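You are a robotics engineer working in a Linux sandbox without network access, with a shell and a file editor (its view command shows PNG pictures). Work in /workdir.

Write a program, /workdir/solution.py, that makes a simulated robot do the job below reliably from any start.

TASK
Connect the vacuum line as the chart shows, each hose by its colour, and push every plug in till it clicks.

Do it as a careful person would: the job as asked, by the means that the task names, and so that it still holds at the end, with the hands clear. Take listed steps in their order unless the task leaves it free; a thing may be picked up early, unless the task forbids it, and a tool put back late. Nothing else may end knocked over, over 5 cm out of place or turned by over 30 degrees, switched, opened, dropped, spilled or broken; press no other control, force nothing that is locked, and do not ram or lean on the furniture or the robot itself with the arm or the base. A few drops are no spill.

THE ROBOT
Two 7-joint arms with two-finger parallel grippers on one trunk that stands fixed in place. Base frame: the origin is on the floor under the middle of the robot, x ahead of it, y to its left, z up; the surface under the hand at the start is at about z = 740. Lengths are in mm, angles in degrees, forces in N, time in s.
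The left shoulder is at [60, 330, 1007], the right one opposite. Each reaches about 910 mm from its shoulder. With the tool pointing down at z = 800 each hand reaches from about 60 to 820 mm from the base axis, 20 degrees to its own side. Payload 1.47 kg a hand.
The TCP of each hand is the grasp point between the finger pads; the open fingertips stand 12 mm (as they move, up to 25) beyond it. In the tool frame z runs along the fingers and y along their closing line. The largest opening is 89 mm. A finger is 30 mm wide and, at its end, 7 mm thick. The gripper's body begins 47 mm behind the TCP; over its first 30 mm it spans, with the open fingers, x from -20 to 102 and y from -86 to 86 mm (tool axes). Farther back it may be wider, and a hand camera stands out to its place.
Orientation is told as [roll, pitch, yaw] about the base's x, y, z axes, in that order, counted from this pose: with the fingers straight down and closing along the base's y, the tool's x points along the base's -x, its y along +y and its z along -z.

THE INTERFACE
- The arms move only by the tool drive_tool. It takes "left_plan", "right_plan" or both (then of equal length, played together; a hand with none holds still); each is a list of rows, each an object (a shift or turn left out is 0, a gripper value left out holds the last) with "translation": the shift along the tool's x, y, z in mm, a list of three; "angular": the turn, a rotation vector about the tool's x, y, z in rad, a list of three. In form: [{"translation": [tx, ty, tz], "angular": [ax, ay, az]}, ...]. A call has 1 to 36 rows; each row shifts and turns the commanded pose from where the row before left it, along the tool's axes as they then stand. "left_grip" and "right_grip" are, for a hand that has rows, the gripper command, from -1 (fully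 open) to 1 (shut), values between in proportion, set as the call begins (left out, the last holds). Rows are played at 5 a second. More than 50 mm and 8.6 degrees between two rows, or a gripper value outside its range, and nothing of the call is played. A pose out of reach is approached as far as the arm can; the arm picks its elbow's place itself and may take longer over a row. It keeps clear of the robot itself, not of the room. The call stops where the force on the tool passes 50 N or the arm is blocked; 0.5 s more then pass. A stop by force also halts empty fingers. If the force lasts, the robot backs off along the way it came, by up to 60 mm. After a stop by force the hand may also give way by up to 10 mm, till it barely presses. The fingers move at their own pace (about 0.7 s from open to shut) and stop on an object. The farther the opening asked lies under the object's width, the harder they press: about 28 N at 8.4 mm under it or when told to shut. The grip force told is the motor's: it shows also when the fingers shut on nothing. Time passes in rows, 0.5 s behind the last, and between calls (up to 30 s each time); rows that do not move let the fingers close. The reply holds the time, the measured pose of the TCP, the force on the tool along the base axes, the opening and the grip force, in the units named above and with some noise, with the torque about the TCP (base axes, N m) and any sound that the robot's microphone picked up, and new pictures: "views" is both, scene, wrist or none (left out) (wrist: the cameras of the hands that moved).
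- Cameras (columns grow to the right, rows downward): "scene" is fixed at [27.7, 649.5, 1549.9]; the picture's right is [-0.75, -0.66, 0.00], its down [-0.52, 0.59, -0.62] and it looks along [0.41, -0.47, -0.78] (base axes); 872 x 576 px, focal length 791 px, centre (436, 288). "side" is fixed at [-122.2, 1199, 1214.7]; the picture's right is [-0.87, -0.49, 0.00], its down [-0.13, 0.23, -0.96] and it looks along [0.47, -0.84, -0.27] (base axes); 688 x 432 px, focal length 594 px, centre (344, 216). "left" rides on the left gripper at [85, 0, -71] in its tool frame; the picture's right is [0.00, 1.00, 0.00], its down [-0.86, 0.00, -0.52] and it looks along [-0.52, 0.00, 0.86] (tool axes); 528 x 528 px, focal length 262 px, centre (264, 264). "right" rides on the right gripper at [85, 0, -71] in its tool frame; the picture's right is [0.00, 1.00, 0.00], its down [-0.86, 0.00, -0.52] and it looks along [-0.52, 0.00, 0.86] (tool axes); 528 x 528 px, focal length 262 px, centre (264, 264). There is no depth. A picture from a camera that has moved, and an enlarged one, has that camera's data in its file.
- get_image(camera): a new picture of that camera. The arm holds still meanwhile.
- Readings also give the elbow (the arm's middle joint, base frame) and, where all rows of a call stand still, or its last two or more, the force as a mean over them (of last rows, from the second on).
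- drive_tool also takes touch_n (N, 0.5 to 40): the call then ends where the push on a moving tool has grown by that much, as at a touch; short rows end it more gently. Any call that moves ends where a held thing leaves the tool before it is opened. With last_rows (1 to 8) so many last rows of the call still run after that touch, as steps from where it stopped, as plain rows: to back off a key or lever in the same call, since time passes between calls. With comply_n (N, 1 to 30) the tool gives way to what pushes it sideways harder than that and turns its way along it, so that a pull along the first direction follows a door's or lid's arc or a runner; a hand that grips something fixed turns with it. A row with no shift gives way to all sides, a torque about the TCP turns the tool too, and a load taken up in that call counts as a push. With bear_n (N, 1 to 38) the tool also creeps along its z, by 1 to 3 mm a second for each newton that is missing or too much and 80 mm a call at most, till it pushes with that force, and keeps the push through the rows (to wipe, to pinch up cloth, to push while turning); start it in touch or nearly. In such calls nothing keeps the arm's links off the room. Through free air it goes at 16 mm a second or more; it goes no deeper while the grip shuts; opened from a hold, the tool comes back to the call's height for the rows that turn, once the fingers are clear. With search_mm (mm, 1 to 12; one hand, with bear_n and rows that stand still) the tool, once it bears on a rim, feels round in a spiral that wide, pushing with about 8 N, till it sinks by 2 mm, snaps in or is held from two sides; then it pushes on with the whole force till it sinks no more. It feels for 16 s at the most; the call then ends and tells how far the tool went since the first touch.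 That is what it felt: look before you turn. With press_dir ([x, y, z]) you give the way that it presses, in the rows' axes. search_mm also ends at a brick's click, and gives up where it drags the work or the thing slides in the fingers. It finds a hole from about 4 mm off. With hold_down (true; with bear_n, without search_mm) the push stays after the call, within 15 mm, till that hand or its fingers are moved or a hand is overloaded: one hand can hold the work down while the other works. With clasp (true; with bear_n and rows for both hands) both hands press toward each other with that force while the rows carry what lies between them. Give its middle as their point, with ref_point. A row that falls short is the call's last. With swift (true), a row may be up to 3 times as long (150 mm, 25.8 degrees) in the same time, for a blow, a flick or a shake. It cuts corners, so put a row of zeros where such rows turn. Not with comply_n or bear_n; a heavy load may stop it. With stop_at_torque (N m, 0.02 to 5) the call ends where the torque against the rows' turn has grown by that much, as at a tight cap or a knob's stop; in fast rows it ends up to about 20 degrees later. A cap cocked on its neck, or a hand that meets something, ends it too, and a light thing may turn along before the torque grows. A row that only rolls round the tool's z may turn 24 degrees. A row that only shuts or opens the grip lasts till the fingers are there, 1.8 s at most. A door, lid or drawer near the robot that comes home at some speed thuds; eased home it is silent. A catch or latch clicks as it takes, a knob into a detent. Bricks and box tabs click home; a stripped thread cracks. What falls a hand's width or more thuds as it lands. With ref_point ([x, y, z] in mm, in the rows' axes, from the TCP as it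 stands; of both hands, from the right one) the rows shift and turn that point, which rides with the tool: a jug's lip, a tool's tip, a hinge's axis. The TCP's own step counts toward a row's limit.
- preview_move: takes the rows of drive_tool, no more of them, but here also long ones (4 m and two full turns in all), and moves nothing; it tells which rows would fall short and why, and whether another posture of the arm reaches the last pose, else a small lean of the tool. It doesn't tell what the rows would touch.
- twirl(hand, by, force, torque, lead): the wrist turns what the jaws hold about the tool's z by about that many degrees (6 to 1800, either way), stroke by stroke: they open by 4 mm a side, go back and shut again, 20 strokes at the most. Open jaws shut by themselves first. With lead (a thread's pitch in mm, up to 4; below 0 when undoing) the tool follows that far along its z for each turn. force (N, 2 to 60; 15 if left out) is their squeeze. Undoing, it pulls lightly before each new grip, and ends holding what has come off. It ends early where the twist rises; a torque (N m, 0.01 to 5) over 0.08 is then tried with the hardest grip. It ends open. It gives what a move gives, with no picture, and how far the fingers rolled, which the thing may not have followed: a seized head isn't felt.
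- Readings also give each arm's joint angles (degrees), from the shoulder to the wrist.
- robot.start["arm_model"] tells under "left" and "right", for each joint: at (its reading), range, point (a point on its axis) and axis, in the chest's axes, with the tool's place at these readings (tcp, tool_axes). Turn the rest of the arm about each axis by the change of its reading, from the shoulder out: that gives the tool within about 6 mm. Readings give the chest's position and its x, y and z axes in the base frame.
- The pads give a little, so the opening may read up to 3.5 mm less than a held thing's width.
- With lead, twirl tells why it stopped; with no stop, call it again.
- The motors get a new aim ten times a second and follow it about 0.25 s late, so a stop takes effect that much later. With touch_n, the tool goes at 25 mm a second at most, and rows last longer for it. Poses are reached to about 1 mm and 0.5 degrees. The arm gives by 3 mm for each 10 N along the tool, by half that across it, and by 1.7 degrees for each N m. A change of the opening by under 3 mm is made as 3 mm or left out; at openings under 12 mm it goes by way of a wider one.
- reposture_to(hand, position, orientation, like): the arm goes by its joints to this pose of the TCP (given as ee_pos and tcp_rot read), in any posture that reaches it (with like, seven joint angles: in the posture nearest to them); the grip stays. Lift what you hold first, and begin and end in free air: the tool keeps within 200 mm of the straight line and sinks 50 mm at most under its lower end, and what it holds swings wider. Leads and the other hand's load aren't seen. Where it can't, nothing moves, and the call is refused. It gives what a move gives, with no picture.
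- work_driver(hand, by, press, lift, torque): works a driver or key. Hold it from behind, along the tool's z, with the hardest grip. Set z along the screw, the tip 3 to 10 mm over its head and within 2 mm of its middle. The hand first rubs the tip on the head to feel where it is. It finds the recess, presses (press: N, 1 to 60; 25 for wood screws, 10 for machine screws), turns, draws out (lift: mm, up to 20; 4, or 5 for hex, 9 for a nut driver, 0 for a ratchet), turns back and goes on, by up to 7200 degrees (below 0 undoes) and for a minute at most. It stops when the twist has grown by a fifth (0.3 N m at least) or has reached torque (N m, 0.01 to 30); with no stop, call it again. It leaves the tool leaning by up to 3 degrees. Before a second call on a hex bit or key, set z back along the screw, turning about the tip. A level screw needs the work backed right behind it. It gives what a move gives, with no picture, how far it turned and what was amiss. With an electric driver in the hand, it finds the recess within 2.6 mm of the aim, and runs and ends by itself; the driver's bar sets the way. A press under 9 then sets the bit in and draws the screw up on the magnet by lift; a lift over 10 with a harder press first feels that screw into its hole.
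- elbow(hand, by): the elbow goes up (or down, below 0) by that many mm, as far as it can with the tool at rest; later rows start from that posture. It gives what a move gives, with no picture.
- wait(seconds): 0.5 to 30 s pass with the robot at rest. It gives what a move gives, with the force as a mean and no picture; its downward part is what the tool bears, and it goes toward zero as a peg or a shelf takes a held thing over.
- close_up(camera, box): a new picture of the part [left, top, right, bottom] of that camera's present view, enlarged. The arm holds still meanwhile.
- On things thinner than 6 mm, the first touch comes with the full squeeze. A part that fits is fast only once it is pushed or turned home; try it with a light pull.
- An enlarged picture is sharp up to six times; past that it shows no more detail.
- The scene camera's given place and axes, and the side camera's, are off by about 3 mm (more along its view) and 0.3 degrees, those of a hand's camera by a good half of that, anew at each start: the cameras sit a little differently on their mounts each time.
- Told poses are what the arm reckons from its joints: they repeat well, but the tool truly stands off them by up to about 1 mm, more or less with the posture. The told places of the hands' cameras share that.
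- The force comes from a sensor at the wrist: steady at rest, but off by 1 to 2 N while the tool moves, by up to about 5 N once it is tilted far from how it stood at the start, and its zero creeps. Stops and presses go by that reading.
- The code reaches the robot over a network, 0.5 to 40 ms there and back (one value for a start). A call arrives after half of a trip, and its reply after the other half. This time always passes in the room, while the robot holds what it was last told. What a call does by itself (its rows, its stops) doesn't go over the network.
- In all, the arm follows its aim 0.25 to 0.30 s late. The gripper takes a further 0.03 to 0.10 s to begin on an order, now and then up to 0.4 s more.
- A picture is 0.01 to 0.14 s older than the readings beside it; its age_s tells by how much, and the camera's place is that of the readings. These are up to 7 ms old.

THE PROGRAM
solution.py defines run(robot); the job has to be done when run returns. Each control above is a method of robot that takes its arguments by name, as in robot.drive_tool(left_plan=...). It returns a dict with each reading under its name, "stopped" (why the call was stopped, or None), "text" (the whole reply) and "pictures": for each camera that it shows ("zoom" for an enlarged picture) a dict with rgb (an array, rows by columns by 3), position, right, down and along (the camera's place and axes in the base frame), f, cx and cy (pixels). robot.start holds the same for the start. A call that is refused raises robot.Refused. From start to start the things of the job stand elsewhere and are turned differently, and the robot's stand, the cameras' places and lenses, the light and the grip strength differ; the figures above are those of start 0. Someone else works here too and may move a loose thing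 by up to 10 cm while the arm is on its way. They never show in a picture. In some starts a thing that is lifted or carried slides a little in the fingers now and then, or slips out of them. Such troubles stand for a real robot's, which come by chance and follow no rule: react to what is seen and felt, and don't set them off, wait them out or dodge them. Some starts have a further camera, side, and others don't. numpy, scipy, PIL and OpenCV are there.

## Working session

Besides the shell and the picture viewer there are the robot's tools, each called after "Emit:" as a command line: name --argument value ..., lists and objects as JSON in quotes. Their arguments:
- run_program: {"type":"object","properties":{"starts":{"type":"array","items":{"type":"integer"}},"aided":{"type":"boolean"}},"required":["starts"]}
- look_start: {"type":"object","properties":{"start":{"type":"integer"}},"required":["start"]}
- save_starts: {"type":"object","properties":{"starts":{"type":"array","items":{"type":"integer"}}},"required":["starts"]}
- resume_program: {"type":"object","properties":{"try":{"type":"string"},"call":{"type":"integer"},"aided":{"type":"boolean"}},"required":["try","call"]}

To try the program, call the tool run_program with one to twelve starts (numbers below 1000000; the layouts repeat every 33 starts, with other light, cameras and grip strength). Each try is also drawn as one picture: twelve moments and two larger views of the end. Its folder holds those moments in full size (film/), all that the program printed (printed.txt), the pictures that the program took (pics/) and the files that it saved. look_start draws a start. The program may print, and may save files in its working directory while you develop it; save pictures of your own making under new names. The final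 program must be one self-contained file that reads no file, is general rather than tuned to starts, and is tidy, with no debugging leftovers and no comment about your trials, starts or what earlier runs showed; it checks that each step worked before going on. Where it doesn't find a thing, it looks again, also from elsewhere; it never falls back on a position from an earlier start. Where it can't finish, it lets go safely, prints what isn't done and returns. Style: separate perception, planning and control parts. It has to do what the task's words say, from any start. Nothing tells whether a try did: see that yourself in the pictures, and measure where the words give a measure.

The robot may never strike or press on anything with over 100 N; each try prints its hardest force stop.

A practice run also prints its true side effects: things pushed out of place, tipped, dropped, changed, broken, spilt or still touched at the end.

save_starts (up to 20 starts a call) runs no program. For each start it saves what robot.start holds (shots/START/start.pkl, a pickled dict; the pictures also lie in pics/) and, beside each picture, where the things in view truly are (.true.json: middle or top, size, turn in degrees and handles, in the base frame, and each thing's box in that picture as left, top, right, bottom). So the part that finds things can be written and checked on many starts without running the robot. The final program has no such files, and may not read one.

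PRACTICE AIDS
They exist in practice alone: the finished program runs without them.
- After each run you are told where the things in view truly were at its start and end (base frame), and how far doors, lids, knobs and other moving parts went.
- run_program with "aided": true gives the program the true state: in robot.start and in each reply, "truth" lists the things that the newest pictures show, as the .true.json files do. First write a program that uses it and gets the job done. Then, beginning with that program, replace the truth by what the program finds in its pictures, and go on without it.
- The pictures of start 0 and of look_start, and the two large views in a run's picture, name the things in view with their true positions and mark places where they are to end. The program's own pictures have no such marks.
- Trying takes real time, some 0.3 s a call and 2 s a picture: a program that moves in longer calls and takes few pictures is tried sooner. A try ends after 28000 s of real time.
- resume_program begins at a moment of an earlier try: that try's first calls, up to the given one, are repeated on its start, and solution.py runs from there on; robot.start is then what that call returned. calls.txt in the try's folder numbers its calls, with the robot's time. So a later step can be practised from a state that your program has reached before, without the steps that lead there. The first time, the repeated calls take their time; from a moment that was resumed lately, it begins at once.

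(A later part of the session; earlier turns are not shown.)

```bash
cd /workdir && cat src/00_head.py src/10_view.py src/20_sockets.py
```

```text
"""Connect the vacuum line: every hose goes, by its colour, into the sockets that the chart gives it.

Lengths are in mm, angles in degrees, forces in N, places in the robot's base frame.
"""
from collections import Counter
from dataclasses import dataclass
from itertools import product

import cv2
import numpy as np
from scipy import ndimage
from scipy.optimize import least_squares
from scipy.spatial.transform import Rotation

COLOURS = ("black", "white", "green", "red", "blue")
BLACK, WHITE, GREEN, RED, BLUE, BRASS, BARE, UNSEEN = range(8)
SOCKET_COUNT = 2 * len(COLOURS)
UP = np.array([0.0, 0.0, 1.0])

# A plug is measured along its axis from its shoulder, the face of the body that carries the pin.
BODY_LENGTH = 30.0
BODY_RADIUS = 8.3
PIN_LENGTH = 16.0
PIN_RADIUS = 3.8
BOOT_LENGTH = 10.0
BOOT_RADII = (5.2, 3.7)
HOSE_RADIUS = 3.0

RING_OUTER = 10.5
RING_INNER = 6.0
SOCKET_HEIGHT = 40.0
NOMINAL_BENCH = 740.0

FINGER_WIDTH = 30.0
FINGER_THICKNESS = 7.0
FULL_OPENING = 89.0


def heading(yaw):
    """The level unit vector at this angle from straight ahead."""
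    return np.array([np.cos(np.radians(yaw)), np.sin(np.radians(yaw)), 0.0])


def yaw_of(vector):
    return float(np.degrees(np.arctan2(vector[1], vector[0])))


def wrap(angle):
    return (angle + 180.0) % 360.0 - 180.0


def unit(vectors):
    return vectors / np.linalg.norm(vectors, axis=-1, keepdims=True)


def frame(yaw, pitch=0.0):
    """Axes (as columns) whose x points along the yaw and is raised by the pitch."""
    return Rotation.from_euler("xyz", [0.0, -pitch, yaw], degrees=True).as_matrix()


FINGERS_DOWN = np.diag([-1.0, 1.0, -1.0])


@dataclass
class Pose:
    """A place with three axes (the columns of a rotation matrix)."""
    place: np.ndarray
    axes: np.ndarray

    def apply(self, points):
        return np.asarray(points, float) @ self.axes.T + self.place

    def local(self, points):
        return (np.asarray(points, float) - self.place) @ self.axes

    def inverse(self):
        return Pose(-self.place @ self.axes, self.axes.T)

    def moved(self, shift):
        return Pose(self.place + shift, self.axes)

    def __matmul__(self, other):
        return Pose(self.apply(other.place), self.axes @ other.axes)


def tool_pose(place, yaw, lean=0.0):
    """The tool with its camera trailing, heading along the yaw, the fingers leaning forward."""
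    return Pose(np.array(place, float), frame(yaw, lean) @ FINGERS_DOWN)


# ======================================================================================
# Perception
# ======================================================================================

class View:
    """A picture with its camera. `offset` corrects the camera's place, along its own axes."""

    def __init__(self, picture, offset=(0.0, 0.0, 0.0)):
        self.rgb = np.asarray(picture["rgb"], np.float32)
        axes = np.column_stack([picture[name] for name in ("right", "down", "along")])
        self.camera = Pose(np.asarray(picture["position"], float) + axes @ offset, axes)
        self.focal = picture["f"]
        self.centre = np.array([picture["cx"], picture["cy"]]) - 0.5

    def project(self, points):
        local = self.camera.local(points)
        return self.centre + self.focal * local[..., :2] / np.maximum(local[..., 2:], 1.0)

    def rays(self, pixels):
        flat = (np.asarray(pixels, float) - self.centre) / self.focal
        return unit(np.concatenate([flat, np.ones_like(flat[..., :1])], -1) @ self.camera.axes.T)

    def on_plane(self, pixels, point, normal):
        rays = self.rays(pixels)
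        return self.camera.place + rays * (((point - self.camera.place) @ normal) / (rays @ normal))[..., None]

    def scale(self, point):
        """Pixels per mm at this point."""
        return self.focal / self.camera.local(point)[2]

    def shows(self, points, margin=0.0):
        pixels = self.project(points)
        return ((pixels >= margin) & (pixels <= np.array(self.rgb.shape[1::-1]) - 1 - margin)).all(-1)


def smooth(image, sigma):
    return cv2.GaussianBlur(np.asarray(image, np.float32), (0, 0), sigma)


def sample(image, pixels):
    return ndimage.map_coordinates(image, [pixels[..., 1], pixels[..., 0]], order=1, mode="nearest")


@dataclass
class Outline:
    """Points on the rim of a model, with the rim's direction and a direction out of the model."""
    points: np.ndarray
    along: np.ndarray
    outward: np.ndarray

    @staticmethod
    def edge(start, end, outward, count=8):
        points = np.linspace(start, end, count)
        return Outline(points, np.tile(unit(points[-1] - points[0]), (count, 1)),
                       np.tile(np.asarray(outward, float), (count, 1)))

    @staticmethod
    def join(parts):
        return Outline(*(np.concatenate([getattr(part, name) for part in parts])
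                         for name in ("points", "along", "outward")))


def fit_outline(view, signal, outline, place, spread, reaches, contrast):
    """Fit a model's rim to the places where `signal` drops by about `contrast` or more.

    `place(values, points)` puts model points into the base frame; the values start at zero and are
    expected within `spread`. Edges are sought within each of `reaches` (mm) in turn.
    Returns the values and which rim points lie on an edge.
    """
    spread = np.asarray(spread, float)
    values = np.zeros(len(spread))
    for reach in reaches:
        scale = view.scale(place(values, outline.points).mean(0))
        pixels = view.project(place(values, outline.points))
        along, outward = (view.project(place(values, outline.points + 0.1 * way)) - pixels
                          for way in (outline.along, outline.outward))
        normals = unit(along[:, ::-1] * [1, -1])
        normals *= np.sign((normals * outward).sum(1))[:, None]

        span = max(2.0, reach * scale)
        steps = np.arange(-span - 3, span + 3.01, 0.25)
        profiles = sample(signal, pixels[:, None] + steps[:, None] * normals[:, None])
        drops = -16 * ndimage.gaussian_filter1d(profiles, 5, order=1)
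        peaks = np.r_["1", np.diff(drops) < 0, [[False]] * len(drops)]
        peaks &= np.r_["1", [[False]] * len(drops), np.diff(drops) >= 0] & (abs(steps) <= span)
        merit = peaks * np.tanh(np.maximum(drops, 0) / contrast / 2) * (1 - 0.4 * (steps / span) ** 2)
        best = merit.argmax(1)
        rows = np.arange(len(best))
        weights = np.clip(peaks[rows, best] * drops[rows, best] / contrast, 0, 1) ** 2
        edges = pixels + steps[best, None] * normals
        noise = max(0.6, 0.15 * span)

        def misses(trial):
            return ((view.project(place(trial, outline.points)) - edges) * normals).sum(1) / noise

        def residuals(trial):
            miss = misses(trial)
            return np.r_[weights * np.sign(miss) * np.sqrt(np.log1p(miss ** 2)), trial / spread]

        values = least_squares(residuals, values, x_scale=spread, max_nfev=20, diff_step=None).x
    return values, (weights > 0.4) & (abs(misses(values)) < 2)


def finger_outline(opening):
    """The rim of the wide open fingers as their own camera sees it, in the tool's frame."""
    parts = []
    for side in (-1, 1):
        inner, outer = side * opening / 2, side * (opening / 2 + FINGER_THICKNESS)
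        parts += [Outline.edge([16, inner + 3.5 * side, 12], [16, outer - side, 12], [0, 0, 1], 6),
                  Outline.edge([16, outer, 9], [16, outer, -1], [0, side, 0]),
                  Outline.edge([11, inner, 12.3], [-11, inner, 12.3], [0, -side, 0]),
                  Outline.edge([-14, inner, 7], [-14, inner, -17], [0, -side, 0])]
    return Outline.join(parts)


def camera_offset(views, tool, opening):
    """How far a hand camera sits off its told place, from where its own open fingers show.

    The views differ in background, so the brightest value of each pixel leaves only the fingers dark.
    `tool` is the tool's pose at the last view. Returns None if the fingers don't stand out.
    """
    view = views[-1]
    darkness = -np.max([each.rgb.mean(2) for each in views], 0)
    offset, found = fit_outline(view, darkness, finger_outline(opening),
                                lambda shift, points: tool.apply(points) - view.camera.axes @ shift,
                                (4, 4, 4), (5, 3, 1.5, 1), 25)
    return offset if found.mean() > 0.6 else None


def amber(rgb):
    """How strongly each pixel has the yellow-brown of brass pins and socket rings."""
    return np.minimum(rgb[..., 0], 1.6 * rgb[..., 1]) - 1.3 * rgb[..., 2]


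def ring_outline():
    angles = np.linspace(0, 2 * np.pi, 40, endpoint=False)
    radial = np.column_stack([0 * angles, np.cos(angles), np.sin(angles)])
    along = np.cross([1, 0, 0], radial)
    return Outline.join([Outline(RING_OUTER * radial, along, radial), Outline(RING_INNER * radial, along, -radial)])


def fit_ring(view, guess, yaw, depth_spread, reaches=(2, 1, 0.5)):
    """The middle of the socket ring near `guess`, and the share of its rim that shows."""
    sight = unit(guess - view.camera.place)
    side = unit(np.cross(UP, sight))
    ways = np.array([side, np.cross(sight, side), sight])
    axes = frame(yaw)
    values, found = fit_outline(view, amber(view.rgb), ring_outline(),
                                lambda shift, points: points @ axes.T + guess + shift @ ways,
                                (5, 5, depth_spread), reaches, 10)
    return guess + values @ ways, found.mean()


def find_rings(view, yaw):
    """The middles of all empty socket rings in a view; their distance is judged by their size."""
    hue, saturation, value = cv2.split(cv2.cvtColor(smooth(view.rgb, 0.8) / 255, cv2.COLOR_RGB2HSV))
    mask = ((hue > 24) & (hue < 56) & (saturation > 0.55) & (value > 0.12)).astype(np.uint8)
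    contours, nesting = cv2.findContours(mask, cv2.RETR_CCOMP, cv2.CHAIN_APPROX_NONE)
    rings = []
    for index, contour in enumerate(contours):
        if nesting[0, index, 2] < 0 or len(contour) < 20:
            continue
        pixels = contour[:, 0].astype(float)
        guess = view.on_plane(cv2.fitEllipse(contour)[0], (NOMINAL_BENCH + SOCKET_HEIGHT) * UP, UP)
        if not 100 < view.camera.local(guess)[2] < 1200:
            continue
        radii = np.linalg.norm(view.on_plane(pixels, guess, heading(yaw)) - guess, axis=1) / RING_OUTER
        if radii.min() > 0.5 and radii.max() < 1.6:
            middle, share = fit_ring(view, guess, yaw, 40)
            if share > 0.6:
                rings.append(middle)
    return rings


@dataclass
class Bench:
    """The row of sockets from left to right, the way into them, the bench top and its depth before them."""
    sockets: np.ndarray
    yaw: float
    top: float
    depth: float = np.inf

    @property
    def pose(self):
        """At the foot of the panels, in the middle of the row: x into the sockets, y to the left."""
        middle = (self.sockets[0] + self.sockets[-1]) / 2
        return Pose(np.array([middle[0], middle[1], self.top]), frame(self.yaw))

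    @property
    def row(self):
        """How far each socket is to the left of the middle."""
        return self.pose.local(self.sockets)[:, 1]


def find_bench(views, yaw=0.0, top=None):
    """The sockets that stand in one level row, from several views; None if there is no such row."""
    sightings = [(view.camera.place, ring) for view in views for ring in find_rings(view, yaw)]
    if len(sightings) < 3:
        return None
    eyes, rings = (np.array(part) for part in zip(*sightings))
    height = np.median(rings[:, 2]) if top is None else top + SOCKET_HEIGHT
    rings = eyes + (rings - eyes) * ((height - eyes[:, 2]) / (rings - eyes)[:, 2])[:, None]

    lines = [abs((rings - a) @ unit(np.cross(b - a, UP))) < 12
             for a in rings for b in rings if b[1] - a[1] > 80]
    if not lines:
        return None
    rings = rings[max(lines, key=np.sum)]
    rings = rings[np.argsort(-rings[:, 1])]
    sockets = np.array([group.mean(0) for group in np.split(rings, np.nonzero(np.diff(rings[:, 1]) < -22)[0] + 1)])
    slope = np.polyfit(sockets[:, 1], sockets[:, 0], 1)[0]
    return Bench(sockets, -np.degrees(np.arctan(slope)), height - SOCKET_HEIGHT)
```

```bash
cd /workdir && cat src/30_plugs.py src/35_held.py
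```

```text
LINE_STEP = 4.0         # between the points of a traced hose
CLEAR_PLUG = 0.95       # the score of a plug that shows beyond doubt


def classify(rgb, bench_colour):
    """The label of each pixel. Tints are taken against the bench's own, so light and shade drop out."""
    ratios = rgb / bench_colour
    light = ratios.mean(2)
    red, green, blue = np.moveaxis(ratios, 2, 0) / (light + 0.04)
    plain = (abs(blue - red) < 0.08) & (abs(green - red) < 0.06) & (light > 0.4)
    shade = light / ((smooth(light * plain, 10) + 0.01) / (smooth(plain, 10) + 0.01))
    greyness = np.clip(blue - red, 0, 0.25)
    tests = {RED: red - np.maximum(green, blue) > 0.25 + np.maximum(green - blue, 0),
             BRASS: np.minimum(red, green) - blue > 0.25,
             BLUE: blue - np.maximum(red, green) > 0.45,
             GREEN: green - np.maximum(red, blue) > 0.13,
             BLACK: shade < 0.42 + 1.6 * greyness,
             WHITE: shade > 1.4 - 2.4 * greyness}
    labels = np.select(list(tests.values()), list(tests), BARE).astype(np.uint8)
    solid = sum(cv2.morphologyEx((labels == label).astype(np.uint8), cv2.MORPH_OPEN, np.ones((3, 3)))
                for label in range(UNSEEN))
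    return labels[tuple(ndimage.distance_transform_edt(solid == 0, return_distances=False, return_indices=True))]


class Map:
    """One view redrawn from above and labelled, at a pixel per mm. Its places are in the bench's frame."""
    CORNER = np.array([-420, -620])
    SHAPE = (422, 1240)

    def __init__(self, view, bench):
        self.view, self.bench = view, bench
        self.eye = bench.pose.local(view.camera.place)
        self.places = np.moveaxis(np.indices(self.SHAPE), 0, 2) + self.CORNER
        points = bench.pose.apply(np.dstack([self.places, np.full(self.SHAPE, BODY_RADIUS)]))
        seen = view.shows(points) & (self.places[..., 0] < 0) & (self.places[..., 0] > -bench.depth)
        sharp = smooth(view.rgb, max(0.3, 0.4 * view.focal / self.eye[2]))
        self.rgb = cv2.remap(sharp, view.project(points).astype(np.float32), None, cv2.INTER_LINEAR)
        open_bench = seen & (abs(self.places[..., 0] + 150) < 130)
        self.labels = np.full(self.SHAPE, UNSEEN, np.uint8)
        if open_bench.any():
            window = ndimage.find_objects(seen.astype(int))[0]
            self.labels[window] = classify(self.rgb[window], np.median(self.rgb[open_bench], 0))
            self.labels[~seen] = UNSEEN

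    def at(self, image, places):
        cells = np.clip(np.rint(places - self.CORNER).astype(int), 0, np.array(self.SHAPE) - 1)
        return image[cells[..., 0], cells[..., 1]]

    def raised(self, mask, height):
        """Where the things in the mask stand if they are at this height over the bench."""
        scale = (self.eye[2] - height) / (self.eye[2] - BODY_RADIUS)
        row, column = (self.eye[:2] - self.CORNER) * (1 - scale)
        return cv2.warpAffine(mask.astype(np.uint8), np.array([[scale, 0, column], [0, scale, row]]), self.SHAPE[::-1]) > 0


def bench_depth(plans):
    """How far the bench top reaches from the panels: up to where most of a map's row gets darker."""
    light = np.hstack([plan.rgb.mean(2) for plan in plans])
    seen = np.hstack([plan.labels != UNSEEN for plan in plans])
    both = seen[:-6] & seen[6:]
    share = (both & (light[:-6] < 0.85 * light[6:])).sum(1) / (both.sum(1) + 50)
    return -(share.argmax() + 6.0 + Map.CORNER[0]) if share.max() > 0.3 else np.inf


def patch(along, across, step=3.0):
    """Points that cover a rectangle given by its two spans."""
    axes = [np.linspace(low, high, int((high - low) / step + 1.5)) for low, high in (along, across)]
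    return np.stack(np.meshgrid(*axes), -1).reshape(-1, 2)


def laid(points, places, yaws):
    """Flat points turned by each of the yaws and put at each of the places."""
    angles = np.radians(np.asarray(yaws, float))[..., None]
    turned = [points[:, 0] * np.cos(angles) - points[:, 1] * np.sin(angles),
              points[:, 0] * np.sin(angles) + points[:, 1] * np.cos(angles)]
    return np.stack(turned, -1) + np.asarray(places, float)[..., None, :]


@dataclass(eq=False)
class Plug:
    """A loose plug in the map that shows it: the place of its shoulder and the way it points."""
    plan: Map
    colour: int
    place: np.ndarray
    yaw: float
    score: float = 0.0

    def along(self, distance):
        return self.place + np.multiply.outer(distance, heading(self.yaw)[:2])


def plug_pattern(colour):
    """A plug seen from above: points about its body's middle, and what each label there says for a plug."""
    end = BODY_LENGTH / 2
    parts = [(patch((1 - end, end - 1), (-7.5, 7.5)), {colour: 1.0, BARE: -1.5, BRASS: -0.5}),
             (patch((end + 3, end + PIN_LENGTH - 2), (-2, 2), 2), {BRASS: 0.35, BARE: -0.3, colour: -0.35}),
             (-patch((end + 3, end + BOOT_LENGTH - 1), (-2, 2), 2), {BLACK: 0.2, BARE: -0.3, BRASS: -0.3}),
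             (-patch((end + BOOT_LENGTH + 3, end + BOOT_LENGTH + 20), (-1, 1), 2), {colour: 0.25, BARE: -0.2})]
    for side in (-1, 1):
        parts.append((patch((-end, end), (11, 15)) * [1, side], {colour: -0.4}))
        parts += [(patch((end + 3, end + 12), (6, 9)) * [way, side], {colour: -0.25}) for way in (-1, 1)]
    votes = [np.tile([vote.get(label, 0) / len(points) for label in range(UNSEEN + 1)], (len(points), 1))
             for points, vote in parts]
    return np.concatenate([points for points, _ in parts]), np.concatenate(votes)


def fit_plug(plan, colour, middle):
    """The plug of this colour that best fits the map with its body near `middle`."""
    points, votes = plug_pattern(colour)
    yaw = 0.0
    for reach, step, turn, turn_step in ((12, 3, 180, 10), (3, 1, 8, 2), (1, 0.5, 2, 1)):
        places = middle + patch((-reach, reach), (-reach, reach), step)
        yaws = yaw + np.arange(-turn, turn + 0.1, turn_step)
        scores = votes[np.arange(len(points)), plan.at(plan.labels, laid(points, places[:, None], yaws))].sum(-1)
        best = np.nonzero(scores >= scores.max() - (0.02 if step < 3 else 0))
        middle, yaw = (places[best[0]].mean(0), yaws[best[1]].mean()) if step < 3 else (places[best[0][0]], yaws[best[1][0]])
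    return Plug(plan, colour, middle + BODY_LENGTH / 2 * heading(yaw)[:2], wrap(yaw), scores.max())


def find_plugs(plan, colour):
    """The loose plugs of one colour in a map, the clearest first."""
    own = plan.labels == colour
    bulk = smooth(own, 6) - smooth(own, 20)
    peaks = np.argwhere((bulk > 0.25) & (bulk == ndimage.maximum_filter(bulk, 19)))
    peaks = peaks[np.argsort(-bulk[tuple(peaks.T)])][:12]
    plugs = [fit_plug(plan, colour, peak + Map.CORNER) for peak in peaks]
    return distinct([plug for plug in plugs if plug.score > 0.55])


def distinct(plugs):
    """Of sightings at one place, only the clearest."""
    kept = []
    for plug in sorted(plugs, key=lambda plug: -plug.score):
        middle = plug.along(-BODY_LENGTH / 2)
        if all(np.linalg.norm(other.along(np.linspace(-BODY_LENGTH - 10, 10, 12)) - middle, axis=1).min() > 13
               for other in kept):
            kept.append(plug)
    return kept


def trace_hose(plug, length=160.0):
    """The middle line of a plug and its hose as far as it shows: points from the shoulder backward."""
    plan = plug.plan
    support = smooth((plan.labels == plug.colour) * 1.0 - (plan.labels == BARE), 1.5)
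    turns = np.arange(-12.0, 13.0, 3.0)
    lines = plug.along(-np.arange(0, BODY_LENGTH + BOOT_LENGTH + 1, LINE_STEP))[None]
    known = lines.shape[1]
    yaws, scores = np.array([plug.yaw + 180]), np.zeros(1)
    for _ in range(int(length / LINE_STEP)):
        yaws = np.add.outer(yaws, turns).ravel()
        lines = lines.repeat(len(turns), 0)
        ends = laid(np.array([[LINE_STEP, 0]]), lines[:, -1], yaws)
        scores = np.subtract.outer(scores, (turns / 20) ** 2).ravel() + plan.at(support, ends[:, 0])
        order = np.argsort(-scores)
        states = np.column_stack([ends[:, 0] // 1.5, yaws // 3])[order]
        kept = order[np.sort(np.unique(states, axis=0, return_index=True)[1])[:200]]
        lines, yaws, scores = np.hstack([lines, ends])[kept], yaws[kept], scores[kept]
    return lines[0, :known + np.cumsum(np.r_[0, plan.at(support, lines[0, known:]) - 0.15]).argmax()]


def free_room(plug, line, raised_colours):
    """For each place of the plug's map, the way to the nearest thing other than this plug and its hose.

    It is negative inside a thing. Hoses of the raised colours hang from a socket, so they may
    be anywhere along the line of sight up to the socket's height.
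    """
    plan = plug.plan

    def near(points, radius):
        cells = np.rint(points - Map.CORNER).astype(np.int32)[:, ::-1]
        return cv2.polylines(np.zeros(Map.SHAPE, np.uint8), [cells], False, 1, int(2 * radius)) > 0

    labels = plan.labels.copy()
    body = near(plug.along([-3, 3 - BODY_LENGTH]), BODY_RADIUS + 6)
    labels[(labels == plug.colour) & (body | near(line, HOSE_RADIUS + 4))] = BARE
    labels[(labels == BLACK) & near(plug.along([-BODY_LENGTH, -BODY_LENGTH - BOOT_LENGTH]), 9)] = BARE
    labels[(labels == BRASS) & near(plug.along([0, PIN_LENGTH]), PIN_RADIUS + 4)] = BARE
    _, blobs, stats, _ = cv2.connectedComponentsWithStats((labels != BARE).astype(np.uint8))
    taken = (labels != BARE) & (stats[blobs, cv2.CC_STAT_AREA] > 70)
    hanging = taken & np.isin(labels, raised_colours)
    for height, reach in ((19, 200), (30, 150), (SOCKET_HEIGHT, 110)):
        taken |= plan.raised(hanging, height) & (plan.places[..., 0] > -reach)
    outside, inside = (cv2.distanceTransform(mask.astype(np.uint8), cv2.DIST_L2, 5) for mask in (~taken, taken))
    return outside - inside


def plug_edges():
    """The edges of a plug that show from behind and above, in its own frame: points and their directions."""
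    def rim(x, radius, angle):
        return np.array([x, radius * np.sin(np.radians(angle)), radius * np.cos(np.radians(angle))])

    corner, rear, end = BODY_RADIUS / np.cos(np.pi / 8), -BODY_LENGTH, -BODY_LENGTH - BOOT_LENGTH
    edges = [(rim(0, corner, angle), rim(0, corner, angle + 45), 12) for angle in (-67.5, -22.5, 22.5)]
    edges += [(rim(rear, corner - 0.3, angle), rim(rear, corner - 0.3, angle + 45), 5)
              for angle in (-157.5, -67.5, -22.5, 22.5, 112.5)]
    edges += [(rim(x, radius, angle), rim(x, radius, angle + 30), count) for angle in range(-90, 90, 30)
              for x, radius, count in ((rear, BOOT_RADII[0], 3), (end, HOSE_RADIUS, 2))]
    edges += [(rim(rear, BOOT_RADII[0], angle), rim(end, BOOT_RADII[1], angle), 5) for angle in (-97, 97)]
    edges += [(rim(rear, corner, angle), rim(0, corner, angle), 5) for angle in (-22.5, 22.5)]
    return (np.concatenate([np.linspace(a, b, 2 * count + 1)[1::2] for a, b, count in edges]),
            np.concatenate([np.tile(unit(b - a), (count, 1)) for a, b, count in edges]))


def fit_plug_pose(view, expected, reach, spread):
    """The pose of a plug seen from close by, and how well its edges show (0 to 1).

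    It is sought within `reach` of the expected pose and thought likely within `spread`;
    both give the shift ahead, to the left and up, and the angle by which the pin is raised.
    """
    image = smooth(np.sqrt(view.rgb + 4), 0.25 * view.scale(expected.place))
    slopes = np.gradient(image, axis=1) + 1j * np.gradient(image, axis=0)
    power = (abs(slopes) ** 2).sum(2)
    grain = (slopes ** 2).sum(2) / (power + 2 * np.sqrt(power * np.median(power)) + 3 * np.median(power))
    points, directions = plug_edges()

    def axes_of(values):
        return expected.axes @ Rotation.from_rotvec(np.outer(values[:, 3], [0, -1, 0]), degrees=True).as_matrix()

    def rate(values, grain):
        axes, places = axes_of(values).transpose(0, 2, 1), expected.apply(values[:, None, :3])
        pixels = view.project(points @ axes + places)
        normals = unit(view.project((points + directions) @ axes + places) - pixels) @ [1j, -1]
        shown = (sample(grain, pixels) * normals.conj() ** 2).real.mean(1)
        return shown, shown - 0.02 * np.log1p(((values / spread) ** 2)).sum(1)

    steps = np.array([1.0, 0.6, 1.0, 3.0])
    counts = (np.asarray(reach) / steps).astype(int)
    values = steps * np.array(list(product(*(range(-count, count + 1) for count in counts))))
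    blur = 0.3 * view.scale(expected.place)
    merit = rate(values, 1.5 * (smooth(grain.real, blur) + 1j * smooth(grain.imag, blur)))[1]
    nudges = np.array(list(product(*((-1, 0, 1) if count else (0,) for count in counts))))
    for kept, share in ((30, 0.4), (8, 0.2), (2, 0.1)):
        values = (values[np.argsort(-merit)[:kept], None] + share * steps * nudges).reshape(-1, 4)
        shown, merit = rate(values, grain)
    best = merit.argmax()
    return Pose(expected.apply(values[best, :3]), axes_of(values)[best]), shown[best]


def fit_held_plug(view, expected):
    return fit_plug_pose(view, expected, reach=(9, 0.7, 6, 33), spread=(3, 1, 1, 10))
```

```bash
cd /workdir && cat src/50_kinematics.py src/60_plan.py
```

```text
# ======================================================================================
# Planning
# ======================================================================================

class Kinematics:
    """One arm's geometry, from the model that the robot tells."""

    def __init__(self, model, chest):
        self.rest = np.array(model["at"], float)
        self.low, self.high = np.array(model["range"], float).T
        self.points = chest.apply(model["point"])
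        self.axes = np.array(model["axis"], float) @ chest.axes.T
        self.tool = chest @ Pose(np.array(model["tcp"], float), np.array(model["tool_axes"], float).T)
        self.shoulder, elbow, wrist = self.points[[0, 3, 5]]
        self.length = np.linalg.norm(elbow - self.shoulder) + np.linalg.norm(wrist - elbow)
        self.wrist_in_tool = self.tool.local(wrist)

    def forward(self, joints):
        """The tool's pose and the places of elbow and wrist."""
        turns = Rotation.from_rotvec(self.axes * np.radians(joints - self.rest)[:, None]).as_matrix()
        axes, shift, places = np.eye(3), np.zeros(3), []
        for turn, point in zip(turns, self.points):
            places.append(axes @ point + shift)
            shift = shift + axes @ (point - turn @ point)
            axes = axes @ turn
        return Pose(shift, axes) @ self.tool, places[3], places[5]

    def spare_reach(self, tool):
        """How much farther the arm could stretch at this pose of the tool."""
        shoulder = tool.local(self.shoulder)
        across = np.hypot(*shoulder[:2]) - np.hypot(*self.wrist_in_tool[:2])
        return self.length - np.hypot(across, shoulder[2] - self.wrist_in_tool[2])

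    def bearing(self, place):
        return yaw_of(place - self.shoulder)

    def strain(self, joints):
        """How far each joint is into the last tenth of its range, which the arm tries to keep out of."""
        margin = 0.1 * (self.high - self.low)
        return np.maximum(0, np.maximum(joints - self.high + margin, self.low + margin - joints))

    def first_guess(self, tool, winding, swing=0.0):
        """A rough posture with the wrist rolled toward one end (`winding` is -1 or 1)."""
        shoulder = self.bearing(tool.place) * np.sign(self.axes[0, 2])
        return np.array([shoulder + winding * swing, 0.5 * swing, -winding * swing, 100, 0, 80, 140 * winding])

    def solve(self, tool, guess, ease=0.1):
        """The posture near `guess` with the least elbow swing and, weighted by `ease`, joint strain; or None."""
        def residuals(joints):
            pose, elbow, wrist = self.forward(joints)
            swing = (elbow - self.shoulder) @ heading(self.bearing(wrist) + 90)
            return np.r_[pose.place - tool.place, 200 * (pose.axes - tool.axes).ravel(),
                         ease * self.strain(joints), 0.004 * swing, 0.002 * (joints - guess)]

        fit = least_squares(residuals, np.clip(guess, self.low + 5, self.high - 5),
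                            bounds=(self.low + 4, self.high - 4), max_nfev=60)
        return fit.x if np.linalg.norm(fit.fun[:12]) < 2 else None


FINGERTIP = 23.5        # how far the nearly shut fingers reach beyond the TCP
TIP_CLEARANCE = 1.5     # between the fingertips and the bench when a plug is taken
PUSH_HOLDS = (20.0, 24.0, 28.0)     # how far behind its shoulder a plug may be held for the push
STAND_OFF = 10.0        # between pin and panel before the push
HOVER_HEIGHT = 220.0    # of the TCP over the bench: clear of all the devices
WATCH_HEIGHT = 290.0
CARRY_HEIGHT = 54.0     # of a held plug's underside: over the plugs that are in
LEANS = (8, 13, 18, 23, 28)
HOSE_LENGTH = 385.0
ENOUGH_ROOM = 3.5       # around the fingers where they close
ELBOW_ROOM = 140.0      # how far beyond the ends of the socket row an elbow may go


def grasp_pose(point, yaw, lean, floor):
    """The tool with its fingers on both sides of `point` and their lowest corner just over `floor`."""
    axes = tool_pose(point, yaw, lean).axes
    height = floor + TIP_CLEARANCE - (axes @ [FINGER_WIDTH / 2, 0, FINGERTIP])[2]
    front = (axes @ [-FINGER_WIDTH / 2, 0, FINGERTIP]) @ heading(yaw)
    place = point + (FINGER_WIDTH / 2 - front) * heading(yaw)
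    return Pose(np.array([place[0], place[1], height]), axes)


def hover_pose(kinematics, point, yaw, bench):
    """High over a point, with the camera as nearly straight above it as the arm's reach allows."""
    above = np.array([point[0], point[1], bench.top + HOVER_HEIGHT])
    poses = [tool_pose(above + ahead * heading(yaw), yaw, lean)
             for ahead, lean in ((50, 0), (25, 0), (0, 0), (0, 10), (0, 20), (-30, 25))]
    return next((pose for pose in poses if kinematics.spare_reach(pose) > 15), poses[-1])


def relaxed_pose(kinematics, place, yaw, lean=0.0):
    """A pose at `place`, as near to this yaw as the wrist rolls with the elbow up, and its posture."""
    inward = np.sign(kinematics.axes[0, 2])
    bearing = kinematics.bearing(place)
    pose = tool_pose(place, bearing - inward * max(inward * (bearing - yaw), 12), lean)
    return pose, kinematics.solve(pose, kinematics.first_guess(pose, -1), ease=0)


@dataclass
class Route:
    """How an arm takes a plug and brings it to its socket without running a joint to its end."""
    hand: str
    lean: float
    hover: Pose
    joints: np.ndarray
    cost: float


def plan_routes(arms, bench, leans, start, start_yaw, goal, goal_yaw):
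    """The ways to carry something from `start` to `goal` and to push on there, the best first."""
    room = np.ptp(bench.row) / 2 + ELBOW_ROOM
    routes = []
    for hand, kinematics in arms.items():
        hover = hover_pose(kinematics, start, start_yaw, bench)
        for lean in leans:
            take = grasp_pose(start, start_yaw, lean, bench.top)
            push = grasp_pose(goal + 15 * heading(goal_yaw), goal_yaw, lean, goal[2] - BODY_RADIUS)
            spare = min(kinematics.spare_reach(take), kinematics.spare_reach(push))
            if spare > 8:
                break
        else:
            continue
        for winding, swing in ((-1, 0), (-1, 60), (1, 0), (1, 60)):
            taking = kinematics.solve(take, kinematics.first_guess(take, winding, swing))
            if taking is None:
                continue
            postures = [kinematics.solve(hover, taking), taking, kinematics.solve(push, taking)]
            if any(joints is None for joints in postures):
                continue
            elbows = np.array([kinematics.forward(joints)[1] for joints in postures])
            swings = [abs((elbow - kinematics.shoulder) @ heading(kinematics.bearing(pose.place) + 90))
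                      for elbow, pose in zip(elbows, (hover, take, push))]
            cost = (lean + 0.05 * max(swings) + 0.02 * abs(postures[2] - postures[0]).sum() - 0.03 * spare
                    + max(np.sum(kinematics.strain(joints) ** 2) for joints in postures) / 20
                    + max(0.0, abs(bench.pose.local(elbows)[:, 1]).max() - room) + 2 * winding)
            routes.append(Route(hand, lean, hover, postures[0], cost))
    return sorted(routes, key=lambda route: route.cost)


def safe_leans(place, yaw, filled):
    """The leans at which the hand, down on the bench, keeps off the devices and the plugs at `filled`."""
    knuckles = laid(patch((-20, 18), (-42, 42), 6), place, yaw)
    if any(((knuckles[:, 0] > -BODY_LENGTH - BOOT_LENGTH) & (abs(knuckles[:, 1] - y) < 11)).any() for y in filled):
        return []
    corners = [(-15, 22, FINGERTIP, -3), (15, 22, FINGERTIP, -3), (-20, 70, -47, -3),
               (-38, 45, -80, 8), (120, 70, -47, -3)]
    points, limits = np.hsplit(np.vstack([corners, np.multiply(corners, [1, -1, 1, 1])]), [3])
    return [lean for lean in LEANS if (grasp_pose(np.r_[place, 0], yaw, lean, 0).apply(points)[:, :1] < limits).all()]


@dataclass
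class Hold:
    """Where the fingers can close on a plug or its hose, `back` behind the shoulder, in the bench's frame."""
    back: float
    place: np.ndarray
    yaw: float
    width: float
    room: float
    leans: list

    @property
    def opening(self):
        return max(14.0, self.width + 2 * np.clip(self.room - 2, 2.5, 6))


class Access:
    """How the fingers can get at a loose plug, with the sockets in `seated` filled."""

    def __init__(self, plug, wiring, seated):
        self.plug = plug
        self.filled = plug.plan.bench.row[sorted(seated)]
        self.line = trace_hose(plug)
        self.free = free_room(plug, self.line, [wiring[socket] for socket in seated])
        self.holds = []
        for index in range(2, len(self.line) - 2):
            back, place = index * LINE_STEP, self.line[index]
            front = back - FINGER_WIDTH / 2 - 2
            yaw = plug.yaw if front < BODY_LENGTH else yaw_of(self.line[index - 2] - self.line[index + 2])
            radius = (BODY_RADIUS if front < BODY_LENGTH else
                      BOOT_RADII[0] if front < BODY_LENGTH + BOOT_LENGTH else HOSE_RADIUS)
            leans = safe_leans(place, yaw, self.filled)
            if leans:
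                self.holds.append(Hold(back, place, yaw, 2 * radius, self.room(place, yaw, radius), leans))

    def room(self, place, yaw, radius=BODY_RADIUS):
        """The gap between the fingers, shut on something of this radius, and all else; below 0, the overlap."""
        across = radius + FINGER_THICKNESS
        footprint = patch((-FINGER_WIDTH / 2, FINGER_WIDTH / 2 - 2), (-across, across), 2)
        gaps = self.plug.plan.at(self.free, laid(footprint, place, yaw))
        return np.maximum(gaps.min(-1), 0) - 40 * (gaps < 0).mean(-1)

    def push_hold(self):
        """A free hold from which the plug can be pushed in, or None."""
        holds = [hold for hold in self.holds if hold.back in PUSH_HOLDS and hold.room >= ENOUGH_ROOM]
        return max(holds, key=lambda hold: min(hold.room, 7) - 0.3 * hold.back, default=None)

    def way_out(self):
        """How far the plug has to be drawn back till nothing lies over or close to its front."""
        ahead = np.arange(-12.0, PIN_LENGTH + 5)
        covered = ahead[self.plug.plan.at(self.free, self.plug.along(ahead)) < 7]
        return ahead[-1] + 4 - covered.min() if len(covered) else 0.0

    def best_pull(self, shadow):
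        """The hold and the shift that most likely draw the plug to a free place; `shadow` rates places."""
        if not self.holds:
            return None
        hold = max(self.holds, key=lambda hold: min(hold.room, ENOUGH_ROOM + 1) - abs(hold.back - 24) / 25)
        trailing = np.clip((hold.back - BODY_LENGTH - BOOT_LENGTH) / 50, 0, 1)
        options = []
        for turn, distance in product(range(-75, 76, 15), range(20, 131, 10)):
            steps = np.arange(0, distance + 1, LINE_STEP)
            path = hold.place - np.outer(steps, heading(hold.yaw + turn)[:2])
            shift = path[-1] - path[0]
            track = np.vstack([self.line[:int(hold.back / LINE_STEP)], path, path[-1] + (path[1:] - path[0])])[len(steps) - 1:]
            grip = int(PUSH_HOLDS[0] / LINE_STEP)
            outcomes = [(self.line[grip] + shift, self.plug.yaw, 1 - trailing / 2),
                        (track[grip], yaw_of(track[0] - track[grip]), trailing / 2)]
            if path[-1, 0] < 50 - min(self.plug.plan.bench.depth, 320) or not safe_leans(path[-1], hold.yaw, self.filled):
                continue
            cost = distance / 50 + (1 + 2 * trailing) * (turn / 60) ** 2
            cost -= np.minimum(self.room(path, hold.yaw, hold.width / 2), 0).sum() / 8
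            for place, yaw, chance in outcomes:
                cramped = LEANS[1] not in safe_leans(place, yaw, self.filled)
                cost += chance * (3 * shadow(place) + 15 * cramped - min(self.room(place, yaw), 14))
            options.append((cost, hold, shift))
        return min(options, key=lambda option: option[0])[1:] if options else None


def shadow_of(row, wiring, socket, place):
    """How badly a plug whose middle is at `place` will be covered by the hose that goes into a socket."""
    other = next(index for index, colour in enumerate(wiring) if colour == wiring[socket] and index != socket)
    half_span = (row[other] - row[socket]) / 2
    angles = np.linspace(0, np.pi / 2, 20)
    out = np.r_[0, 20, BODY_LENGTH + BOOT_LENGTH + (2 * HOSE_LENGTH / np.pi - abs(half_span)) * np.sin(angles)]
    aside = np.r_[0, 0, half_span * (1 - np.cos(angles))]
    gaps = [np.hypot(out + place[0], row[socket] + bent * aside - place[1]).min() for bent in (0, 1)]
    return np.interp(gaps, (25, 50), (1, 0)).mean() * np.interp(-place[0], (70, 150), (4, 1))


def assign_sockets(plugs, wiring, seated, row):
    """The socket for each loose plug: the left one of a hose's plugs gets the left socket."""
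    sockets = {}
    for colour in set(wiring):
        empty = [socket for socket, wanted in enumerate(wiring) if wanted == colour and socket not in seated]
        own = sorted((plug for plug in plugs if plug.colour == colour), key=lambda plug: -plug.along(-60)[1])
        if len(own) < len(empty):
            empty.sort(key=lambda socket: sum(abs(row[socket] - plug.place[1]) for plug in own))
        sockets.update(zip(own, empty))
    return sockets


@dataclass
class Step:
    """A plug to be put into its socket or, with `aside`, only to be drawn out of another hose's way."""
    plug: Plug
    socket: int
    aside: bool = False


def next_step(plugs, wiring, seated, setbacks):
    """Take first what lies free and whose hose will cover no other loose plug."""
    row = plugs[0].plan.bench.row
    sockets = assign_sockets(plugs, wiring, seated, row)
    steps = []
    for plug, socket in sockets.items():
        blocked = Access(plug, wiring, seated).push_hold() is None
        covers = sum(shadow_of(row, wiring, socket, other.along(-PUSH_HOLDS[0])) for other in sockets if other is not plug)
        covered = max((shadow_of(row, wiring, other, plug.along(-PUSH_HOLDS[0])) for other in sockets.values()
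                       if other != socket), default=0)
        begun = any(wiring[other] == plug.colour for other in seated)
        cost = 2 * blocked + 1.5 * setbacks[socket] - plug.place[0] / 1000
        steps.append((cost + covers - 0.3 * begun, Step(plug, socket)))
        if covered > 1.5:
            steps.append((cost + 2.4 - 0.2 * covered, Step(plug, socket, aside=True)))
    return min(steps, key=lambda step: step[0])[1]
```

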